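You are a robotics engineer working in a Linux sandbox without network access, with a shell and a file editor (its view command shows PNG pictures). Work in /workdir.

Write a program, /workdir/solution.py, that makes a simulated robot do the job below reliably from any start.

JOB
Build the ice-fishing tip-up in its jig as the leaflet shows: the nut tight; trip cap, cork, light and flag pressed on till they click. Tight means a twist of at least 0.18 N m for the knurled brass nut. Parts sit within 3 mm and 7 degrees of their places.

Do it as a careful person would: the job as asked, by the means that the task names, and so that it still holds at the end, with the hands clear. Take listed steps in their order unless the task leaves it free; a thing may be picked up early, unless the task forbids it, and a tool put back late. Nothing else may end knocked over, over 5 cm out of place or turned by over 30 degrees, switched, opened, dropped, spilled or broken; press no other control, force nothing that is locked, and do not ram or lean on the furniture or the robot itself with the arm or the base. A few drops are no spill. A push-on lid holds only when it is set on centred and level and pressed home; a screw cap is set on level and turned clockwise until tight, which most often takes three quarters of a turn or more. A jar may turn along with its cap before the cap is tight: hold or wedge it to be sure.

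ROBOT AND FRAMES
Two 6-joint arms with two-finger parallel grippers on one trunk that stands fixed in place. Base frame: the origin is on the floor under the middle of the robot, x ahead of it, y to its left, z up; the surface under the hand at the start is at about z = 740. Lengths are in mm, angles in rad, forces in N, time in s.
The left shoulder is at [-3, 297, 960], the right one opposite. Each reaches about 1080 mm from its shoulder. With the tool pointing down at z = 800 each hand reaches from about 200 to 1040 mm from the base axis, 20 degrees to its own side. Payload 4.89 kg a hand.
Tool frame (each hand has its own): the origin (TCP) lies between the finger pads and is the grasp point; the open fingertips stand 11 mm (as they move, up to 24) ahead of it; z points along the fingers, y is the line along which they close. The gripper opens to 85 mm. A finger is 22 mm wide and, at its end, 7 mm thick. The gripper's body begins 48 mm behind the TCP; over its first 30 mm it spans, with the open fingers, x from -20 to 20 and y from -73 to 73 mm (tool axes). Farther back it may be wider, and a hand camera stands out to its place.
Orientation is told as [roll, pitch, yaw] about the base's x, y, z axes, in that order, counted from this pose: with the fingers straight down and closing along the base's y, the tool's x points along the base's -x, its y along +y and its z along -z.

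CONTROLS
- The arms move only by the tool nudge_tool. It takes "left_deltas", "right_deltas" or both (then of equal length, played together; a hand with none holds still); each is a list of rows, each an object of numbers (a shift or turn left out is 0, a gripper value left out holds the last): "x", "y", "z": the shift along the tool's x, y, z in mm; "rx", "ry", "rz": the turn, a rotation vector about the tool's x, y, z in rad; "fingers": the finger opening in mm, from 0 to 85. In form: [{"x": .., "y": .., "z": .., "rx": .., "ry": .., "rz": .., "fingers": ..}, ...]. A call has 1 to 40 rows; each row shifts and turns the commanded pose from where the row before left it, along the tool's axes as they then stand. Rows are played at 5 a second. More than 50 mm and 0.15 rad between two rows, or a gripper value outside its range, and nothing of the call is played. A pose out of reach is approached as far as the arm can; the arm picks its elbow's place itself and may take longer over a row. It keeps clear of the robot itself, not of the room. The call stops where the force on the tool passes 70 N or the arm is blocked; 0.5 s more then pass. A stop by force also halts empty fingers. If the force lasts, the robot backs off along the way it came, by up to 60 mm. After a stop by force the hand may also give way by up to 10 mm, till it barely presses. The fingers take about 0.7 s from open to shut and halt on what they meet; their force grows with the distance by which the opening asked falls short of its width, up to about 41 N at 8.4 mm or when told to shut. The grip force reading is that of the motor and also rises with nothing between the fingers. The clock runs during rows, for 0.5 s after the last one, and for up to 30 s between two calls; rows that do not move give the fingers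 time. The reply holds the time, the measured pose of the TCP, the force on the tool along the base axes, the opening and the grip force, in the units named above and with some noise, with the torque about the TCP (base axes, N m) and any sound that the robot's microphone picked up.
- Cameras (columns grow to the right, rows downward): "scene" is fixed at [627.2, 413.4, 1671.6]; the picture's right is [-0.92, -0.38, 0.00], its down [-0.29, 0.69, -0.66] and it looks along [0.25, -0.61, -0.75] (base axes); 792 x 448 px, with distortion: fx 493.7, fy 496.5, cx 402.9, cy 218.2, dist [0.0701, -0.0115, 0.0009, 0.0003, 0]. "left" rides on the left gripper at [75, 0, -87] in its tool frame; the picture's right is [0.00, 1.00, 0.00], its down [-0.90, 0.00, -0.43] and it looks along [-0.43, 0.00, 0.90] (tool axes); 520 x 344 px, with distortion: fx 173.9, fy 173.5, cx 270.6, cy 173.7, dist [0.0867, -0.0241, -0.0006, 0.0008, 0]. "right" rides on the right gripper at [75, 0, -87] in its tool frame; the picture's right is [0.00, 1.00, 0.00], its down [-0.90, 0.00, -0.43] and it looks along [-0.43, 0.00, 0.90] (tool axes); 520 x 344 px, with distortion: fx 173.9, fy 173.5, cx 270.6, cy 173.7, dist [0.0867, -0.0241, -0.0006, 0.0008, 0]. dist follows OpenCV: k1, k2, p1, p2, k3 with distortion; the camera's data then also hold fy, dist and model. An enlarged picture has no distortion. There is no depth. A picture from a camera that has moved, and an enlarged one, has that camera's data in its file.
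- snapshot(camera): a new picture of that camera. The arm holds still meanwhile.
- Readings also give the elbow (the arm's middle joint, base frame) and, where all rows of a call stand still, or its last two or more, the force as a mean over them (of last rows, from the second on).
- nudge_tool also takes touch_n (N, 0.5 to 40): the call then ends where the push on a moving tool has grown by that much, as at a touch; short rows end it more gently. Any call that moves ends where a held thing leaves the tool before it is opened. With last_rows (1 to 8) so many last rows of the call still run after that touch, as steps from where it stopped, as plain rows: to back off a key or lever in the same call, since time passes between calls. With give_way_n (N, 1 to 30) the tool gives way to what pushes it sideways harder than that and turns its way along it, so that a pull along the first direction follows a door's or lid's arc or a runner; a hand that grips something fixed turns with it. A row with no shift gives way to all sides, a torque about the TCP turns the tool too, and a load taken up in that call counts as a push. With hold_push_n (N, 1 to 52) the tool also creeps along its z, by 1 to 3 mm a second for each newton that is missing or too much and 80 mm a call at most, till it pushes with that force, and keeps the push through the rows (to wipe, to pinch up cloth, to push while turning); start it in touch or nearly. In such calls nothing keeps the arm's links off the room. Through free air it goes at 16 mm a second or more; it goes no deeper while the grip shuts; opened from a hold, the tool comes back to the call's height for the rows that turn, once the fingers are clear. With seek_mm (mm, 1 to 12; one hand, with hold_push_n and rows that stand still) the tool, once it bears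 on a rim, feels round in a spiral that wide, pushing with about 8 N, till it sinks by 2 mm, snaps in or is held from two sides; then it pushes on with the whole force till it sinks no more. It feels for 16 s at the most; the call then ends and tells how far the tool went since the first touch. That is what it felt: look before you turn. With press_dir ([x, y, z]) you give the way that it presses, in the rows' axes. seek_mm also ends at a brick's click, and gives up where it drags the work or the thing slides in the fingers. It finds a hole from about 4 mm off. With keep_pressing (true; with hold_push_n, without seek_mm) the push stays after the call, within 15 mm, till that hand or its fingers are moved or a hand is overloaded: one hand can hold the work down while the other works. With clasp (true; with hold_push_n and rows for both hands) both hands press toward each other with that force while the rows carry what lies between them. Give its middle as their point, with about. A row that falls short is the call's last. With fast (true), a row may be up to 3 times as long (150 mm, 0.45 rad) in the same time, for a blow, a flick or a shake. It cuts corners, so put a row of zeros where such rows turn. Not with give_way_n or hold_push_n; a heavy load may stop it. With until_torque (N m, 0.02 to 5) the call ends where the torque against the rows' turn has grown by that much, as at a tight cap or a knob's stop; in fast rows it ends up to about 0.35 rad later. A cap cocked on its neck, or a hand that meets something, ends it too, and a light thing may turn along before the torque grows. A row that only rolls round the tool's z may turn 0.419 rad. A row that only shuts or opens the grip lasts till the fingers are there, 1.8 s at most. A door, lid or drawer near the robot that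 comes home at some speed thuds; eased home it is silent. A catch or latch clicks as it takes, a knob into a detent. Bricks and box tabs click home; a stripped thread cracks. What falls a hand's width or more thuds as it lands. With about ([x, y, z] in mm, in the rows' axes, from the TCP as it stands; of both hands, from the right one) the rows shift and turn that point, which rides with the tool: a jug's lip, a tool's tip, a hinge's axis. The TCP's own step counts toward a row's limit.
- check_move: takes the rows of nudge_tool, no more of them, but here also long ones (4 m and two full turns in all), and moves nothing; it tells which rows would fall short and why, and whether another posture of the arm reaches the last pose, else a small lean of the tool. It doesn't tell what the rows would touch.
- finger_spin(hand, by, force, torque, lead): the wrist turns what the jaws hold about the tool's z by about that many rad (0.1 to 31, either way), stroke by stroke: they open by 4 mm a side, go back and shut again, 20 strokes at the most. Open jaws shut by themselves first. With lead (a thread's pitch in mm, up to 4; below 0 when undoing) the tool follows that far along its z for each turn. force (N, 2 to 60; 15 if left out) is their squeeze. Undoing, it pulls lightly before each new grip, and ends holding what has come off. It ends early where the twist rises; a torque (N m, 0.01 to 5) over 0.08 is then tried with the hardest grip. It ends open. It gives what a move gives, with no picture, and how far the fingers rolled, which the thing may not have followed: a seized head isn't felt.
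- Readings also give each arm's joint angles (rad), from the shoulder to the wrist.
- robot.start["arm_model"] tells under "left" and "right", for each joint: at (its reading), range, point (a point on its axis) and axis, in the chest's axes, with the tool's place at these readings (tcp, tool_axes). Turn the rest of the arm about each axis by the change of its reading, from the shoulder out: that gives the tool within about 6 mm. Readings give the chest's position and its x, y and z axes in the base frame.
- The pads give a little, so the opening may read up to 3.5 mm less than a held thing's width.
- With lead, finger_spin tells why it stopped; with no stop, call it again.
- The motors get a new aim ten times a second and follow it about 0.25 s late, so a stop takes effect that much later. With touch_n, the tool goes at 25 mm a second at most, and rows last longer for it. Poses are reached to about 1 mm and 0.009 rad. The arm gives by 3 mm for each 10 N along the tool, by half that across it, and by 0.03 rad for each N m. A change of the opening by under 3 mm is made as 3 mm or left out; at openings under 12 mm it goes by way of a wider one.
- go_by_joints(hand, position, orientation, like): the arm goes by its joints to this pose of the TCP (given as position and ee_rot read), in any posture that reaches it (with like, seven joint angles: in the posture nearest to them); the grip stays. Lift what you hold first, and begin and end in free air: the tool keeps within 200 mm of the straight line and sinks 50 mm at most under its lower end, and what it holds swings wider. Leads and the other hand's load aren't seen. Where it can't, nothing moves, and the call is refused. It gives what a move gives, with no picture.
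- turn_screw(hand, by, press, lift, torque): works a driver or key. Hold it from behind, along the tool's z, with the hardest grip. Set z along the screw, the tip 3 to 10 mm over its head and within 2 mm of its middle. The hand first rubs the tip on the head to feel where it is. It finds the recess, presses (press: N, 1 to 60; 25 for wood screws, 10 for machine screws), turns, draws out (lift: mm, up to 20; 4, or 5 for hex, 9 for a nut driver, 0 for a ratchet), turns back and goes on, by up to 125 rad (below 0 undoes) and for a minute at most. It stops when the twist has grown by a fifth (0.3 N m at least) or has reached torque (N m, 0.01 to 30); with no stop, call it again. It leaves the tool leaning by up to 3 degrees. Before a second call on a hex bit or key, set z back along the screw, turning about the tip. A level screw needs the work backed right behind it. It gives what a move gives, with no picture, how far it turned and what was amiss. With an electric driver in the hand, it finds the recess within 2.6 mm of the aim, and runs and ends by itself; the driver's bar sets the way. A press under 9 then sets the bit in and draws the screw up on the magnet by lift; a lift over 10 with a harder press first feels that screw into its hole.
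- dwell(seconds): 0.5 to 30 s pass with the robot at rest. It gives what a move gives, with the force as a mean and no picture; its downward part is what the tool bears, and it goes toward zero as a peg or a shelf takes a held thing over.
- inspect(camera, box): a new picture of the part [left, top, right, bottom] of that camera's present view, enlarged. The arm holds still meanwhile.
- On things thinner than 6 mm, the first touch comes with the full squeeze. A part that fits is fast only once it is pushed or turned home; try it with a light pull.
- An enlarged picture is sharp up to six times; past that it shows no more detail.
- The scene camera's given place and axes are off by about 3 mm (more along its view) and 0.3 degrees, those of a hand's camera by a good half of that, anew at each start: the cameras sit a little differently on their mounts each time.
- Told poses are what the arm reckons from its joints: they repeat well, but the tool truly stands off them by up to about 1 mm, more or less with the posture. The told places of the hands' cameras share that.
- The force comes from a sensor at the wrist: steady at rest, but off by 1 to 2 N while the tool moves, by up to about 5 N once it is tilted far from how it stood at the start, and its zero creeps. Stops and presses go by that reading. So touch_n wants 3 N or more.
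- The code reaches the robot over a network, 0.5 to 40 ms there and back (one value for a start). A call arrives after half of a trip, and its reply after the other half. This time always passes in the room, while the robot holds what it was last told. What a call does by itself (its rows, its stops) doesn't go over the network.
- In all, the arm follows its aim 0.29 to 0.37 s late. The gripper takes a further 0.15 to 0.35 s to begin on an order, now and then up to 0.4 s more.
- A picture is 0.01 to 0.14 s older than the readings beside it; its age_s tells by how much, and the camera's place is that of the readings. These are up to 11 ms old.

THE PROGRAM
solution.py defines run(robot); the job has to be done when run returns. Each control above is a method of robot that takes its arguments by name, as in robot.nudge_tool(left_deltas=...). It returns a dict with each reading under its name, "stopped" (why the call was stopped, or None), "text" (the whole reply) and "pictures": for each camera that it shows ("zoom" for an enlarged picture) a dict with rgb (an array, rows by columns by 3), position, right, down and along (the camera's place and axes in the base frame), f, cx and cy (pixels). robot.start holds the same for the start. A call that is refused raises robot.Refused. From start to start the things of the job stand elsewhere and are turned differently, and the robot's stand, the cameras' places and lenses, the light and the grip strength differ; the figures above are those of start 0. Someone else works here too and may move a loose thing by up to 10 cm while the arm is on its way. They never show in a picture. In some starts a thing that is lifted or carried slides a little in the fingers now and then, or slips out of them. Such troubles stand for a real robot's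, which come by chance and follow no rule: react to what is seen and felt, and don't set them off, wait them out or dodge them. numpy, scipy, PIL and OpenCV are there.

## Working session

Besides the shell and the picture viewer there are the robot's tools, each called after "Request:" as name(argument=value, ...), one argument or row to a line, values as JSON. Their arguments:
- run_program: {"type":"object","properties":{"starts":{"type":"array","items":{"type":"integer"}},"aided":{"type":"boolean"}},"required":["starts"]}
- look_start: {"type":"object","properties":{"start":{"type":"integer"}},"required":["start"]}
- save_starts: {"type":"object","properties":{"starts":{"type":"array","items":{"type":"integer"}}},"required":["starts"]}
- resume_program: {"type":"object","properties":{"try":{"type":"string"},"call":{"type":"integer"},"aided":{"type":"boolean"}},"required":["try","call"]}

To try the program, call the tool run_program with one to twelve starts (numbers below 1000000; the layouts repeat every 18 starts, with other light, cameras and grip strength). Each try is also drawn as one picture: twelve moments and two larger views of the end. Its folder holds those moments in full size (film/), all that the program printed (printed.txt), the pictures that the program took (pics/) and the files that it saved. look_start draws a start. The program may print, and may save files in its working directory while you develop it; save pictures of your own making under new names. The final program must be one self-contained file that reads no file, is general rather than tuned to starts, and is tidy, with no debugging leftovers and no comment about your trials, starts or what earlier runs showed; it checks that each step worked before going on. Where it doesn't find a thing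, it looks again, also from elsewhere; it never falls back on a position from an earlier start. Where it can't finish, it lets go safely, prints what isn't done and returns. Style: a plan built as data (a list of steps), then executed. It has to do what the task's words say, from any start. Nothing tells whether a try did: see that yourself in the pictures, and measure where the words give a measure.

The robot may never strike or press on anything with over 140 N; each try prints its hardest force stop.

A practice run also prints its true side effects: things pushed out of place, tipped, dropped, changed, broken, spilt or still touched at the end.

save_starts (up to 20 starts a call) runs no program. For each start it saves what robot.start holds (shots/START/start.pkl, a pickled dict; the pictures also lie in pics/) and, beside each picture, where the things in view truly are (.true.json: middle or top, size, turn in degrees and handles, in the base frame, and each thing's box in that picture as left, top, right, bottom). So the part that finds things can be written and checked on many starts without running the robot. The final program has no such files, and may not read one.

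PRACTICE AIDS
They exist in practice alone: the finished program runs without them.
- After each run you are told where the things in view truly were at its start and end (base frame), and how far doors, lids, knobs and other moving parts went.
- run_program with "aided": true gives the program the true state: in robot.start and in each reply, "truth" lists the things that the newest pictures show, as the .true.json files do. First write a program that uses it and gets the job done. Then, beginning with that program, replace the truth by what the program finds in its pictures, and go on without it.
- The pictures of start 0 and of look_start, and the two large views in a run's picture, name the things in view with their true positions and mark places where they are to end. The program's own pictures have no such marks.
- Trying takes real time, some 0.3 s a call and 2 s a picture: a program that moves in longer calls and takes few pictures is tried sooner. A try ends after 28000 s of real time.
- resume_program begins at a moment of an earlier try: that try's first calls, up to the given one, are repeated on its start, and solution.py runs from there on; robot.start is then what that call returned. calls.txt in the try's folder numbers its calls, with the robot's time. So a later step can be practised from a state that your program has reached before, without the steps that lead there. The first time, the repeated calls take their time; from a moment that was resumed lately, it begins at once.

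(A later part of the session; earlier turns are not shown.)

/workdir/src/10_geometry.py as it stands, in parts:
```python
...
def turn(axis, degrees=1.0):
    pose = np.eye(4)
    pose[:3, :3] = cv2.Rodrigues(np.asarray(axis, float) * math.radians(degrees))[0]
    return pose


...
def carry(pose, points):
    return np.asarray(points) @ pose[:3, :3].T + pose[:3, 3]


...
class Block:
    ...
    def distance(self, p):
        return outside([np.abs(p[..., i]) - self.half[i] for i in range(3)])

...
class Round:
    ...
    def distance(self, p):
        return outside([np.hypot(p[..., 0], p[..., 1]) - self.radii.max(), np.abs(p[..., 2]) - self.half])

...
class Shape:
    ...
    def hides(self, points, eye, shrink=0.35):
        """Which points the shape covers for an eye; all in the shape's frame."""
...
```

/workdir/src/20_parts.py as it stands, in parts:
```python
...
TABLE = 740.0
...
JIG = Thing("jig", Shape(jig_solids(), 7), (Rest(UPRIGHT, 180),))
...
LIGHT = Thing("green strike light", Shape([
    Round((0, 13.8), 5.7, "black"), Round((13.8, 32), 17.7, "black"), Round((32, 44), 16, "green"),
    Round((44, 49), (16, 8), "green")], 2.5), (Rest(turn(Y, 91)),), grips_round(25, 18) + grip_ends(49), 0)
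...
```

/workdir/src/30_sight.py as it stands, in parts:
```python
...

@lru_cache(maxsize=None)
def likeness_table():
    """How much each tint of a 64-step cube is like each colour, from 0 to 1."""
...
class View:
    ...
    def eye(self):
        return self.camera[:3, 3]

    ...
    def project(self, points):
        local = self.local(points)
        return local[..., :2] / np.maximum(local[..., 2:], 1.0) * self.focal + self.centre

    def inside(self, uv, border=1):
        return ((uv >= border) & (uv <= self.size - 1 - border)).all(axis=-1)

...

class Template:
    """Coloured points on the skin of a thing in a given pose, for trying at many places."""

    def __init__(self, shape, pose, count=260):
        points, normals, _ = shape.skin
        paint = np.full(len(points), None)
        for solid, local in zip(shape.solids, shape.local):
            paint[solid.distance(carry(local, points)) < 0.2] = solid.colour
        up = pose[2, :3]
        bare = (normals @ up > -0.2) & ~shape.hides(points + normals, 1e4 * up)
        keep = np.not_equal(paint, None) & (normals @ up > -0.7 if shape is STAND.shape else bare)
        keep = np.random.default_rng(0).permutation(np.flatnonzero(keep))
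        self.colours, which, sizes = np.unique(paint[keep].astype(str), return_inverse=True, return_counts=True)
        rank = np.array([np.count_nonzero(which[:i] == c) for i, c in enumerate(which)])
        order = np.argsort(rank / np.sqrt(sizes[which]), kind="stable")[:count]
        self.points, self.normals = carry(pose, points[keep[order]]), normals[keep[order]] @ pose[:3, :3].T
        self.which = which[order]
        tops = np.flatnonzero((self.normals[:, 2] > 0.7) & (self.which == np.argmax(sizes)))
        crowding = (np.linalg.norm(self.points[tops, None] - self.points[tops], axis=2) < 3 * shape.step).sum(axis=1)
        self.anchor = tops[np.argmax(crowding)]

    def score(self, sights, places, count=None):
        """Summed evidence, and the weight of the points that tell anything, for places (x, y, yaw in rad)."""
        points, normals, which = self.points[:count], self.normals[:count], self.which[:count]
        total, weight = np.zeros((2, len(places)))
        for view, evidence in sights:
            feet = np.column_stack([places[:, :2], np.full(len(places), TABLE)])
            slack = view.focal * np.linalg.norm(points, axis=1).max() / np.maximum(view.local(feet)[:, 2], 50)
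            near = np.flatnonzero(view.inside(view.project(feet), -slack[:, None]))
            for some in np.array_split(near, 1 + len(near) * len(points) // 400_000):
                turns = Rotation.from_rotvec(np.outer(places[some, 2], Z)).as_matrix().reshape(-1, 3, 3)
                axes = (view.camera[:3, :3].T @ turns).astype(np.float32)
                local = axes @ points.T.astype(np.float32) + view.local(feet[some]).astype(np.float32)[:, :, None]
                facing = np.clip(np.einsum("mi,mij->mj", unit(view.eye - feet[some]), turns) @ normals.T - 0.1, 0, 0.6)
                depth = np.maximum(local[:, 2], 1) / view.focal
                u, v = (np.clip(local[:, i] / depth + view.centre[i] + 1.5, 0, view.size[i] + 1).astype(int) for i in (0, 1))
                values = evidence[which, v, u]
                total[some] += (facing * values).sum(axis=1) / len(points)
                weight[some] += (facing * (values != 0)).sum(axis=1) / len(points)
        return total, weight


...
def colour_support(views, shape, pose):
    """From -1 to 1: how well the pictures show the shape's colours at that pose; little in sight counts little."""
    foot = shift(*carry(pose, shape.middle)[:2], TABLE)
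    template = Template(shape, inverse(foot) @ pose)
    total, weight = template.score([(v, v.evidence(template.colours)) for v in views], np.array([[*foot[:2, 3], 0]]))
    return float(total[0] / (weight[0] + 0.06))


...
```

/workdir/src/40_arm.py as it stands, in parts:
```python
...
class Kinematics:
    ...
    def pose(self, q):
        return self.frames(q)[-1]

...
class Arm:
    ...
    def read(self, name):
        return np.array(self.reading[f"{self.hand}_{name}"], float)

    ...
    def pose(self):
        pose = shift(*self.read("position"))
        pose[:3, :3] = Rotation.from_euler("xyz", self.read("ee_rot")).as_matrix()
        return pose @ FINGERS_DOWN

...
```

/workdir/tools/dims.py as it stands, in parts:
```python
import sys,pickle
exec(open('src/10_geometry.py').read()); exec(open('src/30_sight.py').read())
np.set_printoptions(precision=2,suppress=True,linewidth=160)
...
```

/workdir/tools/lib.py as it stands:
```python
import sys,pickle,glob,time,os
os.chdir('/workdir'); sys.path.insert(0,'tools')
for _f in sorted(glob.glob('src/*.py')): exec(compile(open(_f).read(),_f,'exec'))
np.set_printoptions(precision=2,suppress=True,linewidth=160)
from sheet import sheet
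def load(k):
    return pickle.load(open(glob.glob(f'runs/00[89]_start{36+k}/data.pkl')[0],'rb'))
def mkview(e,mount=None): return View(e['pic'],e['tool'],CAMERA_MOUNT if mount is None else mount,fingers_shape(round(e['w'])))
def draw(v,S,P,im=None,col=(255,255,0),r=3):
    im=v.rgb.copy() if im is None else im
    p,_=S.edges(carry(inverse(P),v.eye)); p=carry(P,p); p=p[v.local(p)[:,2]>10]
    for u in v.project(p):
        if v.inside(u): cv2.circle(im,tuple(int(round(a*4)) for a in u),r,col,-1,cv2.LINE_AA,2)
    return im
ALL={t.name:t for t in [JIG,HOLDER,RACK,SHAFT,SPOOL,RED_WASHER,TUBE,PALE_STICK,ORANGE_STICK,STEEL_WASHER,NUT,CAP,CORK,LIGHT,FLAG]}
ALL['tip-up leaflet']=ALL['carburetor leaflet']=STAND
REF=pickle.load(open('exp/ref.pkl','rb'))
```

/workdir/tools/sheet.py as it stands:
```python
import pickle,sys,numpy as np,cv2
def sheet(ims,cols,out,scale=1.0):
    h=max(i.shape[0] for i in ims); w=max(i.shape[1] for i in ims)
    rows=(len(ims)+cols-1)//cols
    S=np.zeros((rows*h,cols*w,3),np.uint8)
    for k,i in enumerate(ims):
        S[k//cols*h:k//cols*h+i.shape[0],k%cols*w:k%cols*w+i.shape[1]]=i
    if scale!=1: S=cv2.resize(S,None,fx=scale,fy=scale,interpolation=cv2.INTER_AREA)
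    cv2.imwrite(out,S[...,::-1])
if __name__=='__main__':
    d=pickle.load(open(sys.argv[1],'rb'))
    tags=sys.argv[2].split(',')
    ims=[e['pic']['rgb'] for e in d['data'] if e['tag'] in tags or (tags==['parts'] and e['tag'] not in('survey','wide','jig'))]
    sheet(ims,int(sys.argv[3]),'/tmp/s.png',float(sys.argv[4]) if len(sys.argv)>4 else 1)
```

```bash
cd /workdir && python - <<'E'
p='src/30_sight.py'; s=open(p).read()
old=s[s.index("class Template:"):s.index("@lru_cache(maxsize=None)\ndef rest_template")]
new='''class Template:
    """Coloured points on the skin of a thing in a given pose, for trying at many places."""

    DIRECTIONS = np.array([Z] + [carry(turn(Z, a) @ turn(Y, slant), Z) for slant in (20, 42, 66) for a in range(0, 360, 30)])

    def __init__(self, shape, pose, count=300):
        points, normals, _ = shape.skin
        paint = np.full(len(points), "", "U8")
        for solid, local in zip(shape.solids, shape.local):
            paint[solid.distance(carry(local, points)) < 0.2] = solid.colour or ""
        shown = np.array([np.clip(normals @ d - 0.15, 0, 0.7) * ~shape.hides(points + 0.3 * normals, 1e4 * d)
                          for d in self.DIRECTIONS @ pose[:3, :3]], np.float32)
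        keep = np.random.default_rng(0).permutation(np.flatnonzero((paint != "") & (shown.mean(axis=0) > 0.03)))
        self.colours, which, sizes = np.unique(paint[keep], return_inverse=True, return_counts=True)
        rank = np.cumsum(np.eye(len(sizes))[which], axis=0)[np.arange(len(which)), which]
        order = np.argsort(rank / np.sqrt(sizes[which]))[:count]
        self.points, self.shown, self.which = carry(pose, points[keep[order]]), shown[:, keep[order]], which[order]
        self.middle = carry(pose, shape.middle)
        tops = np.flatnonzero((self.shown[0] > 0.5) & (self.which == np.argmax(sizes)))
        crowding = (np.linalg.norm(self.points[tops, None] - self.points[tops], axis=2) < 3 * shape.step).sum(axis=1)
        self.anchor = tops[np.argmax(crowding)]

    def score(self, sights, places, count=None):
        """Summed evidence, and the weight of the points that tell anything, for places (x, y, yaw in rad)."""
        points, which = self.points[:count].T.astype(np.float32), self.which[:count]
        feet = np.column_stack([places[:, :2], np.full(len(places), TABLE)])
        turns = Rotation.from_rotvec(np.outer(places[:, 2], Z)).as_matrix().reshape(-1, 3, 3)
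        total, weight = np.zeros((2, len(places)))
        for view, evidence in sights:
            slack = view.focal * np.linalg.norm(points, axis=0).max() / np.maximum(view.local(feet)[:, 2:], 50)
            near = np.flatnonzero(view.inside(view.project(feet), -slack))
            for some in np.array_split(near, 1 + len(near) * len(which) // 200_000):
                axes = (view.camera[:3, :3].T @ turns[some]).astype(np.float32)
                local = axes @ points + view.local(feet[some]).astype(np.float32)[:, :, None]
                towards = np.einsum("mi,mij->mj", view.eye - feet[some] - self.middle, turns[some])
                shown = self.shown[np.argmax(towards @ self.DIRECTIONS.T, axis=1), :count] / len(which)
                depth = np.maximum(local[:, 2], 1) / view.focal
                u, v = (np.clip(local[:, i] / depth + view.centre[i] + 1.5, 0, view.size[i] + 1).astype(int) for i in (0, 1))
                values = evidence[which, v, u]
                total[some] += (shown * values).sum(axis=1)
                weight[some] += (shown * (values != 0)).sum(axis=1)
        return total, weight


'''
s=s.replace(old,new)
open(p,'w').write(s)
E
V=1 python tools/tsearch.py 3 10 | cut -c1-400;  python - <<'E'
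exec(open('/workdir/tools/lib.py').read())
k=12; D=load(k); R=REF[k]['poses']
ims=[]
for e in [e for e in D['data'] if e['tag']=='jig'][::2][:3]:
    v=mkview(e,REF[k]['mount']); v.covers=[(JIG.shape,R['jig'])]
    ev=v.evidence(['black','green'])[:,1:-1,1:-1]
    ims+= [v.rgb,np.dstack([ev[0],ev[1],ev[0]*0]).__mul__(127).__add__(127).astype(np.uint8)]
    print(colour_support([v],LIGHT.shape,R[LIGHT.name]))
sheet(ims,2,'/tmp/s.png',.8)
E
```

```text
[(0.66, 0.87, array([4., 1.])), (0.59, 0.76, array([5., 0.])), (0.49, 0.68, array([61.,  1.])), (0.6, 0.29, array([73., 21.])), (0.39, 0.38, array([197., 180.])), (0.41, 0.32, array([ 14., 175.])), (0.51, 0.26, array([58., 12.])), (0.46, 0.14, array([151.,  13.]))]
[(0.59, 0.76, array([5., 0.])), (0.49, 0.68, array([61.,  1.])), (0.52, 0.45, array([112., 178.])), (0.6, 0.29, array([73., 21.])), (0.53, 0.26, array([ 86., 155.])), (0.41, 0.32, array([ 14., 175.])), (0.39, 0.31, array([71.,  2.])), (0.47, 0.26, array([59., 11.]))]
3 27s stan 0.66/0.87 e3.7/1 f0.97 | stan 0.59/0.76 e5.2/0 f0.97 | jig 0.60/0.75 e2.8/0 f0.43 | hold 0.66/0.97 e0.2/0 f1.11 | stic 0.52/0.87 e0.3/0 f0.79 | stic 0.80/0.86 e0.4/1 f1.03 | spoo 0.80/0.76 e1.3/0 f0.44 | flag 0.58/0.94 e1.2/2 f0.66 | shaf 0.49/0.82 e0.9/0 f0.38 | ligh 0.47/0.73 e1.0/1 f0.64 | wash 0.76/0.89 e0.6/0 f0.33 | wash 0.68/0.87 e0.2/0 f0.12 | rack 0.32/0.64 e0.3/0 f0.52 | cap 0
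[(0.52, 0.83, array([2., 0.])), (0.48, 0.54, array([130., 179.])), (0.39, 0.51, array([85.,  0.])), (0.57, 0.23, array([ 73., 173.])), (0.58, 0.2, array([ 55., 160.])), (0.54, 0.22, array([109., 166.])), (0.52, 0.2, array([157., 170.])), (0.52, 0.14, array([168.,  12.]))]
[(0.46, 0.64, array([  1., 179.])), (0.47, 0.37, array([114., 178.])), (0.57, 0.25, array([ 72., 173.])), (0.51, 0.26, array([ 93., 169.])), (0.58, 0.2, array([ 55., 160.])), (0.54, 0.22, array([109., 166.])), (0.48, 0.22, array([ 39., 149.])), (0.43, 0.24, array([ 78., 158.]))]
10 26s stan 0.52/0.83 e1.7/0 f0.83 | **stan 0.46/0.64 e1.4/179 f0.91 | jig 0.61/0.73 e0.5/0 f0.47 | hold 0.62/0.96 e0.1/1 f1.08 | stic 0.46/0.75 e1.1/0 f0.72 | stic 0.83/0.83 e0.2/0 f1.09 | spoo 0.74/0.69 e0.1/0 f0.42 | flag 0.49/0.86 e0.4/2 f0.80 | shaf 0.51/0.74 e1.2/0 f0.43 | ligh 0.46/0.73 e0.6/1 f0.47 | wash 0.72/0.87 e0.6/0 f0.30 | wash 0.67/0.82 e0.5/0 f0.61 | rack 0.39/0.63 e0.6/0 f0.56 | 
-0.20252577350810178
-0.0511622989448224
-0.06491389598710302
```

View /tmp/s.png

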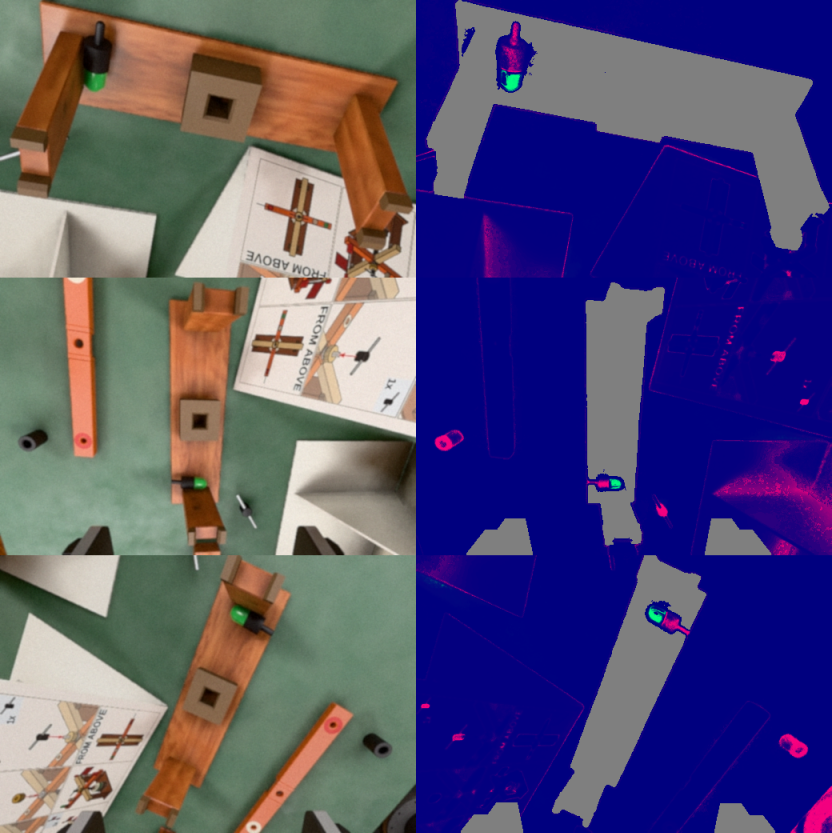

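```bash
cd /workdir; ls; wc -l src/*.py tools/* exp/*.py; cat src/10_geometry.py
```

```text
__pycache__
exp
pics
runs
shots
solution.py
src
start0
tools
  273 src/10_geometry.py
  119 src/20_parts.py
  314 src/30_sight.py
  197 src/40_arm.py
  119 src/50_bench.py
    7 tools/build.sh
   39 tools/colours.py
   62 tools/dims.py
   26 tools/dims2.py
   20 tools/leaf.py
   17 tools/lib.py
   34 tools/mkref.py
   10 tools/mont.py
   39 tools/rect.py
   14 tools/sheet.py
   43 tools/stand.py
   10 tools/ts.sh
   55 tools/tsearch.py
   50 exp/base.py
   45 exp/collect.py
   16 exp/collect2.py
 1509 total
import itertools
import math
from dataclasses import dataclass, field, replace
from functools import cached_property, lru_cache

import cv2
import numpy as np
from scipy.spatial.transform import Rotation

# ---------------------------------------------------------------------------
# Frames. A pose is a 4 x 4 matrix; lengths are in mm, turns in degrees.
# ---------------------------------------------------------------------------

X, Y, Z = np.eye(3)
FINGERS_DOWN = np.diag([-1.0, 1.0, -1.0, 1.0])


def unit(v):
    return v / np.maximum(np.linalg.norm(v, axis=-1, keepdims=True), 1e-9)


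def shift(x=0.0, y=0.0, z=0.0):
    pose = np.eye(4)
    pose[:3, 3] = x, y, z
    return pose


def turn(axis, degrees=1.0):
    pose = np.eye(4)
    pose[:3, :3] = cv2.Rodrigues(np.asarray(axis, float) * math.radians(degrees))[0]
    return pose


def inverse(pose):
    return np.linalg.inv(pose)


def carry(pose, points):
    return np.asarray(points) @ pose[:3, :3].T + pose[:3, 3]


def turn_of(pose):
    """The pose's rotation vector in rad."""
    return Rotation.from_matrix(pose[:3, :3]).as_rotvec()


def heading(v):
    return math.degrees(math.atan2(v[1], v[0]))


def angle_between(a, b):
    return math.degrees(math.acos(np.clip(unit(a) @ unit(b), -1, 1)))


def swing(a, b):
    """The least turn that takes direction a to direction b."""
    return turn(unit(np.cross(a, b)), angle_between(a, b))


def about(point, rotation):
    return shift(*point) @ rotation @ shift(*-np.asarray(point, float))


def spaced(low, high, step):
    """Middles of equal cells that are about a step long."""
    n = max(1, round((high - low) / step))
    return low + (np.arange(n) + 0.5) * (high - low) / n


def outline_of(points):
    """Convex outline, seen from above and counterclockwise."""
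    return cv2.convexHull(np.asarray(points, np.float32)[:, :2].copy())[:, 0].astype(float)


def depth_in(outline, points):
    """How far each point lies inside a convex outline; negative outside."""
    inward = unit(np.roll(outline, -1, axis=0) - outline)[:, ::-1] * (-1, 1)
    return (points[..., :2] @ inward.T - (outline * inward).sum(axis=1)).min(axis=-1)


def grid_in(outline, step, z):
    sides = [spaced(low, high, step) for low, high in zip(outline.min(axis=0), outline.max(axis=0))]
    points = np.stack(np.meshgrid(*sides, [z]), axis=-1).reshape(-1, 3)
    return points[depth_in(outline, points) > 0]


# ---------------------------------------------------------------------------
# Shapes. One description serves both for seeing a thing and for avoiding it.
# ---------------------------------------------------------------------------

def slab(start, ray, half):
    """Stretch of each ray that lies within +-half, for every coordinate."""
    ray = np.where(np.abs(ray) < 1e-9, 1e-9, ray)
    a, b = (-half - start) / ray, (half - start) / ray
    return np.minimum(a, b), np.maximum(a, b)


def outside(excess):
    """Signed distance from the amounts by which a point exceeds each extent."""
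    return np.sqrt(sum(np.maximum(e, 0) ** 2 for e in excess)) + np.minimum(np.maximum.reduce(excess), 0)


class Block:
    """A box given by its ranges in x, y and z."""

    def __init__(self, x, y, z, colour=None, pose=np.eye(4)):
        spans = np.array([(-s / 2, s / 2) if np.isscalar(s) else sorted(s) for s in (x, y, z)], float)
        self.half = (spans[:, 1] - spans[:, 0]) / 2
        self.pose = pose @ shift(*spans.mean(axis=1))
        self.colour = colour

    def distance(self, p):
        return outside([np.abs(p[..., i]) - self.half[i] for i in range(3)])

    def crossing(self, start, ray, shrink):
        near, far = slab(start, ray, np.maximum(self.half - shrink, 0.05))
        return near.max(axis=1), far.min(axis=1)

    def hull(self):
        return np.array(list(itertools.product((-1, 1), repeat=3))) * self.half

    def creases(self, step):
        for i in range(3):
            along = spaced(-self.half[i], self.half[i], step)
            for corner in self.hull():
                if corner[i] > 0:
                    points = np.tile(corner, (len(along), 1))
                    points[:, i] = along
                    yield points, np.tile(np.eye(3)[i], (len(along), 1))

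    def contours(self, eye, step):
        return []

    def faces(self, step):
        for i, side in itertools.product(range(3), (-1, 1)):
            axes = [[side * h] if k == i else spaced(-h, h, step) for k, h in enumerate(self.half)]
            points = np.array(list(itertools.product(*axes)))
            yield points, np.tile(side * np.eye(3)[i], (len(points), 1))


class Round:
    """A cylinder or cone along z, with diameters at its two ends and maybe a bore."""

    def __init__(self, z, diameter, colour=None, bore=0.0, pose=np.eye(4)):
        self.radii = np.broadcast_to(diameter, 2) / 2
        self.half = (z[1] - z[0]) / 2
        self.pose = pose @ shift(z=z[0] + self.half)
        self.colour, self.bore = colour, bore / 2

    def radius(self, z):
        return np.interp(z, (-self.half, self.half), self.radii)

    @staticmethod
    def circle(radius, z, step):
        a = spaced(0, 2 * math.pi, min(step / radius, 0.8))
        out = np.stack([np.cos(a), np.sin(a), 0 * a], axis=1)
        return out * radius + Z * z, out

    def distance(self, p):
        return outside([np.hypot(p[..., 0], p[..., 1]) - self.radii.max(), np.abs(p[..., 2]) - self.half])

    def crossing(self, start, ray, shrink):
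        radius = self.radii.mean() - max(shrink, np.ptp(self.radii) / 2)
        a = np.maximum((ray[:, :2] ** 2).sum(axis=1), 1e-9)
        middle = -(start[:, :2] * ray[:, :2]).sum(axis=1) / a
        square = middle ** 2 - ((start[:, :2] ** 2).sum(axis=1) - radius ** 2) / a
        reach = np.where(square > 0, np.sqrt(np.abs(square)), -1)
        near, far = slab(start[:, 2], ray[:, 2], max(self.half - shrink, 0.01))
        return np.maximum(near, middle - reach), np.minimum(far, middle + reach)

    def hull(self):
        return np.vstack([self.circle(r, z, 0.3 * r)[0] for r, z in zip(self.radii, (-self.half, self.half))])

    def creases(self, step):
        for radius, z in zip(self.radii, (-self.half, self.half)):
            for r in (radius, self.bore) if self.bore else (radius,):
                points, out = self.circle(r, z, step)
                yield points, np.cross(Z, out)

    def contours(self, eye, step):
        slope = (self.radii[1] - self.radii[0]) / (2 * self.half)
        cosine = (self.radii.mean() + slope * eye[2]) / max(math.hypot(*eye[:2]), 1e-6)
        if abs(cosine) < 1 and self.half > 1:
            z = spaced(-self.half, self.half, step)
            for side in (-1, 1):
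                a = math.atan2(eye[1], eye[0]) + side * math.acos(cosine)
                out = np.array([math.cos(a), math.sin(a), 0])
                yield np.outer(self.radius(z), out) + np.outer(z, Z), np.tile(unit(Z + slope * out), (len(z), 1))

    def faces(self, step):
        if self.half > 0.2:
            for z in spaced(-self.half, self.half, step):
                yield self.circle(self.radius(z), z, step)
        for radius, side in zip(self.radii, (-1, 1)):
            for r in spaced(self.bore, radius, step):
                points, _ = self.circle(r, side * self.half, step)
                yield points, np.tile(side * Z, (len(points), 1))


class Shape:
    """A union of solids; step is the spacing of the points that stand for it."""

    def __init__(self, solids, step):
        self.solids, self.step = solids, step
        self.local = [inverse(s.pose) for s in solids]
        self.hull = np.vstack([carry(s.pose, s.hull()) for s in solids])
        self.middle = (self.hull.min(axis=0) + self.hull.max(axis=0)) / 2
        self.half = np.ptp(self.hull, axis=0) / 2
        self.radius = np.linalg.norm(self.hull - self.middle, axis=1).max()

    def distance(self, points):
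        return np.minimum.reduce([s.distance(carry(t, points)) for s, t in zip(self.solids, self.local)])

    def nearest(self, points, far):
        """Distance of the nearest point, or far if that is less."""
        points = points[(np.abs(points - self.middle) < self.half + far).all(axis=1)]
        return min(far, self.distance(points).min()) if len(points) else far

    def hides(self, points, eye, shrink=0.35):
        """Which points the shape covers for an eye; all in the shape's frame."""
        hidden = np.zeros(len(points), bool)
        rays = eye - points
        share = np.clip(((self.middle - points) * rays).sum(axis=1) / (rays ** 2).sum(axis=1), 0, 1)
        if not (np.linalg.norm(points + share[:, None] * rays - self.middle, axis=1) < self.radius).any():
            return hidden
        for solid, local in zip(self.solids, self.local):
            start = carry(local, points)
            near, far = solid.crossing(start, carry(local, eye) - start, shrink)
            hidden |= np.maximum(near, 1e-3) < np.minimum(far, 1)
        return hidden

    def gather(self, pieces_of):
        """Points, their directions and their solids' numbers, over all solids."""
        pieces = [(carry(s.pose, p), d @ s.pose[:3, :3].T, np.full(len(p), i))
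                  for i, s in enumerate(self.solids) for p, d in pieces_of(s, self.local[i])]
        pieces.append((np.empty((0, 3)), np.empty((0, 3)), np.empty(0, int)))
        return [np.concatenate(column) for column in zip(*pieces)]

    @cached_property
    def creases(self):
        return self.gather(lambda s, _: s.creases(self.step / 2))

    @cached_property
    def skin(self):
        points, normals, owner = self.gather(lambda s, _: s.faces(self.step))
        bare = self.distance(points + 0.3 * normals) > -0.05 - 0.5 * self.taper
        return points[bare], normals[bare], owner[bare]

    @cached_property
    def taper(self):
        return 2 * max([np.ptp(s.radii) for s in self.solids if isinstance(s, Round)], default=0)

    @cached_property
    def cloud(self):
        return np.vstack([self.skin[0], self.creases[0][::2], self.hull])

    def edges(self, eye):
        """Points and tangents of the edges that an eye sees."""
        contours = self.gather(lambda s, local: s.contours(carry(local, eye), self.step / 2))
        points, tangents = (np.vstack([self.creases[i], contours[i]]) for i in (0, 1))
        seen = ~self.hides(points, eye)
        return points[seen], tangents[seen]


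def gap(one, other, far):
    """Distance between two (shape, pose) pairs, or far if that is less."""
    (shape, pose), (other_shape, other_pose) = one, other
    relative = inverse(other_pose) @ pose
    box = np.abs(relative[:3, :3]) @ shape.half + other_shape.half + far
    if (np.abs(carry(relative, shape.middle) - other_shape.middle) > box).any():
        return far
    far = other_shape.nearest(carry(relative, shape.cloud), far)
    return far if far < 0 else shape.nearest(carry(inverse(relative), other_shape.cloud), far)
```

```bash
cd /workdir; cat src/20_parts.py
```

```text
# ---------------------------------------------------------------------------
# The kit. A part's frame has its origin under the part and z up, as it is built in.
# ---------------------------------------------------------------------------

TABLE = 740.0
UPRIGHT, UPSIDE_DOWN, ON_SIDE = np.eye(4), turn(X, 180), turn(Y, 90)


@dataclass(frozen=True, eq=False)
class Rest:
    """A way of lying about: how the thing is tipped, after how many degrees it looks the same, and its support."""
    tipped: np.ndarray
    period: float = 360.0
    lift: float = 0.0


@dataclass(frozen=True, eq=False)
class Grip:
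    """Where the pads meet a part. The frame's y is the closing line and its x runs along the part."""
    frame: np.ndarray
    width: float
    builds: bool = True


@dataclass(frozen=True, eq=False)
class Thing:
    """Rests are in order of likelihood. It looks the same when turned about z by a multiple of period."""
    name: str
    shape: Shape
    rests: tuple
    grips: tuple = ()
    period: float = 360.0
    reversible: bool = False

    def laid(self, rest):
        """Its pose in that rest, over the origin of a table's frame."""
        middle = carry(rest.tipped, self.shape.middle)
        return shift(-middle[0], -middle[1], rest.lift - carry(rest.tipped, self.shape.hull)[:, 2].min()) @ rest.tipped


def grips_round(z, diameter, step=15, builds=True):
    return tuple(Grip(shift(z=z) @ turn(Z, a) @ turn(Y, -90), diameter, builds) for a in range(0, 180, step))


def grip_ends(length):
    return (Grip(shift(z=length / 2) @ turn(X, 90), length, builds=False),)


def ring(x, z, diameter, colour=None, bore=0.0):
    return Round((z - 0.05, z + 0.05), diameter, colour, bore, shift(x))


def stick(length, bridge, colour):
    """A stick along x with a half lap; bridge is the height range that is left in the middle."""
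    return [Block((11.3, length / 2), 22, (0, 19.6), colour), Block((-11.3, -length / 2), 22, (0, 19.6), colour),
            Block(22.6, 22, bridge, colour), ring(0, bridge[1], 8.6)]


def stick_grips(places):
    return (tuple(Grip(shift(x, 0, 10), 22.0, builds=abs(x) < 40) for x in places)
            + tuple(Grip(shift(x, 0, 10) @ turn(X, 90), 20.0, builds=False) for x in (-30, 30)))


def jig_solids():
    solids = [Block(70, 250, (0, 4.3), "wood"), Block(48, 48, (4.3, 28.2), "umber"), Block(16, 16, (28.15, 28.25))]
    for end in (-1, 1):
        solids.append(Block(40, (end * 98, end * 112), (4.3, 109.6), "wood"))
        solids += [Block((side * 11.5, side * 20), (end * 98, end * 112), (109.6, 120), "umber") for side in (-1, 1)]
    return solids


STICK_RESTS = (Rest(UPRIGHT), Rest(turn(X, 90)), Rest(turn(X, -90)), Rest(UPSIDE_DOWN))
WASHER_RESTS = (Rest(UPRIGHT, 0, lift=14), Rest(UPRIGHT, 0))
PEG_HOLES = {"green": -105.0, "white": -62.0, "red": 105.0}

JIG = Thing("jig", Shape(jig_solids(), 7), (Rest(UPRIGHT, 180),))
HOLDER = Thing("shaft holder", Shape([Block(200, 40, (0, 23.5), "wood")], 7), (Rest(UPRIGHT, 180),))
RACK = Thing("washer rack", Shape([Block(106, 24, (0, 3.5), "wood"), Block(106, (3, 7), (3.5, 14), "wood"),
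                                   Block(106, (-7, -3), (3.5, 14), "wood")], 5), (Rest(UPRIGHT, 180),))
STAND_SHEET = Block(420, 3, (0, 305), "paper", shift(y=-94.5) @ turn(X, -29.1))
STAND = Thing("leaflet stand", Shape([Block(420, 192, (0, 1.5), "paper"), STAND_SHEET], 18), (Rest(UPRIGHT),))
STAND_RIBS = Shape([Block(8, (-80, 0), (0, 200), pose=shift(x, 96) @ turn(X, 28)) for x in (-126, 126)], 12)

SHAFT = Thing("spool shaft", Shape([
    Block(15, 15, (0, 24), "brass"), Round((24, 28.7), 28, "brass"), Round((28.7, 127), 8, "steel"),
    Round((127, 157.5), 8, "steel"), Round((157.5, 158.5), (8, 6), "steel")], 3.5),
    (Rest(UPRIGHT, 0, lift=5), Rest(turn(Y, 94))), grips_round(140, 8) + grips_round(100, 8) + grips_round(55, 8), 90)
SPOOL = Thing("line spool", Shape([
    Round((0, 2.6), 58, "white"), Round((2.6, 19.3), 51.4), Round((19.3, 22), 58, "white"),
    Round((22, 35.7), 24, "white", 9)], 4),
    (Rest(UPRIGHT, 0), Rest(UPSIDE_DOWN, 0), Rest(ON_SIDE)), grips_round(29, 24) + grips_round(13, 58) + grip_ends(36), 0)
RED_WASHER = Thing("red drag washer", Shape([Round((0, 3.8), 28, "red", 9)], 2.5),
                   WASHER_RESTS, grips_round(2, 28), 0, reversible=True)
TUBE = Thing("black guide tube", Shape([Round((0, 35.7), 18, "black", 9)], 2.5),
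             (Rest(UPRIGHT, 0), Rest(ON_SIDE, 180)), grips_round(26, 18) + grips_round(18, 18) + grip_ends(36), 0,
             reversible=True)
PALE_STICK = Thing("pale cross stick", Shape(stick(270, (0, 9.6), "pale"), 5),
                   STICK_RESTS, stick_grips((-26, 26, -70, 70)), 180)
ORANGE_STICK = Thing("orange flag stick", Shape(
    stick(250, (10, 19.6), "orange") + [ring(x, 19.65, 20, colour, 6.3) for colour, x in PEG_HOLES.items()], 5),
    STICK_RESTS, stick_grips((-28, 28, -70, 70)))
STEEL_WASHER = Thing("steel top washer", Shape([Round((0, 3.8), 22, "steel", 9)], 2.5),
                     WASHER_RESTS, grips_round(2, 22), 0, reversible=True)
NUT = Thing("knurled brass nut", Shape([Round((0, 3.5), 18, "brass"), Round((3.5, 13.7), 27.7, "brass", 8)], 2.5),
            (Rest(UPRIGHT, 0), Rest(UPSIDE_DOWN, 0), Rest(ON_SIDE)), grips_round(9, 28), 0)
CAP = Thing("black trip cap", Shape([
    Round((0, 17.7), 16, "black"), Round((-34, 34), 3.2, "steel", pose=shift(z=14.4) @ ON_SIDE)], 2.5),
    (Rest(UPRIGHT, 180), Rest(UPSIDE_DOWN, 180), Rest(turn(X, 90))),
    (Grip(shift(z=10) @ turn(Y, -90), 16.0), Grip(shift(z=9) @ turn(X, 90), 18.0, builds=False)), 180)
CORK = Thing("hook cork", Shape([Round((0, 14.2), 5.8, "pale"), Round((14.2, 35.8), (18.2, 20.5), "pale")], 2.5),
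             (Rest(turn(Y, 86)), Rest(UPSIDE_DOWN, 0)), grips_round(26, 19.5) + grip_ends(36), 0)
LIGHT = Thing("green strike light", Shape([
    Round((0, 13.8), 5.7, "black"), Round((13.8, 32), 17.7, "black"), Round((32, 44), 16, "green"),
    Round((44, 49), (16, 8), "green")], 2.5), (Rest(turn(Y, 91)),), grips_round(25, 18) + grip_ends(49), 0)
FLAG = Thing("red signal flag", Shape([
    Round((0, 13.5), 5.7, "steel"), Round((13.5, 35.3), 20.6, "red"), Round((35.3, 113), 4.2, "white"),
    Round((113, 127.5), 12, "red"), Block((2, 50), 1, (65, 105), "red")], 3),
    (Rest(turn(Y, 92) @ turn(Z, 80)), Rest(turn(Y, 92) @ turn(Z, -80))),
    grips_round(25, 21, step=10) + grips_round(120, 12, step=10, builds=False))
```

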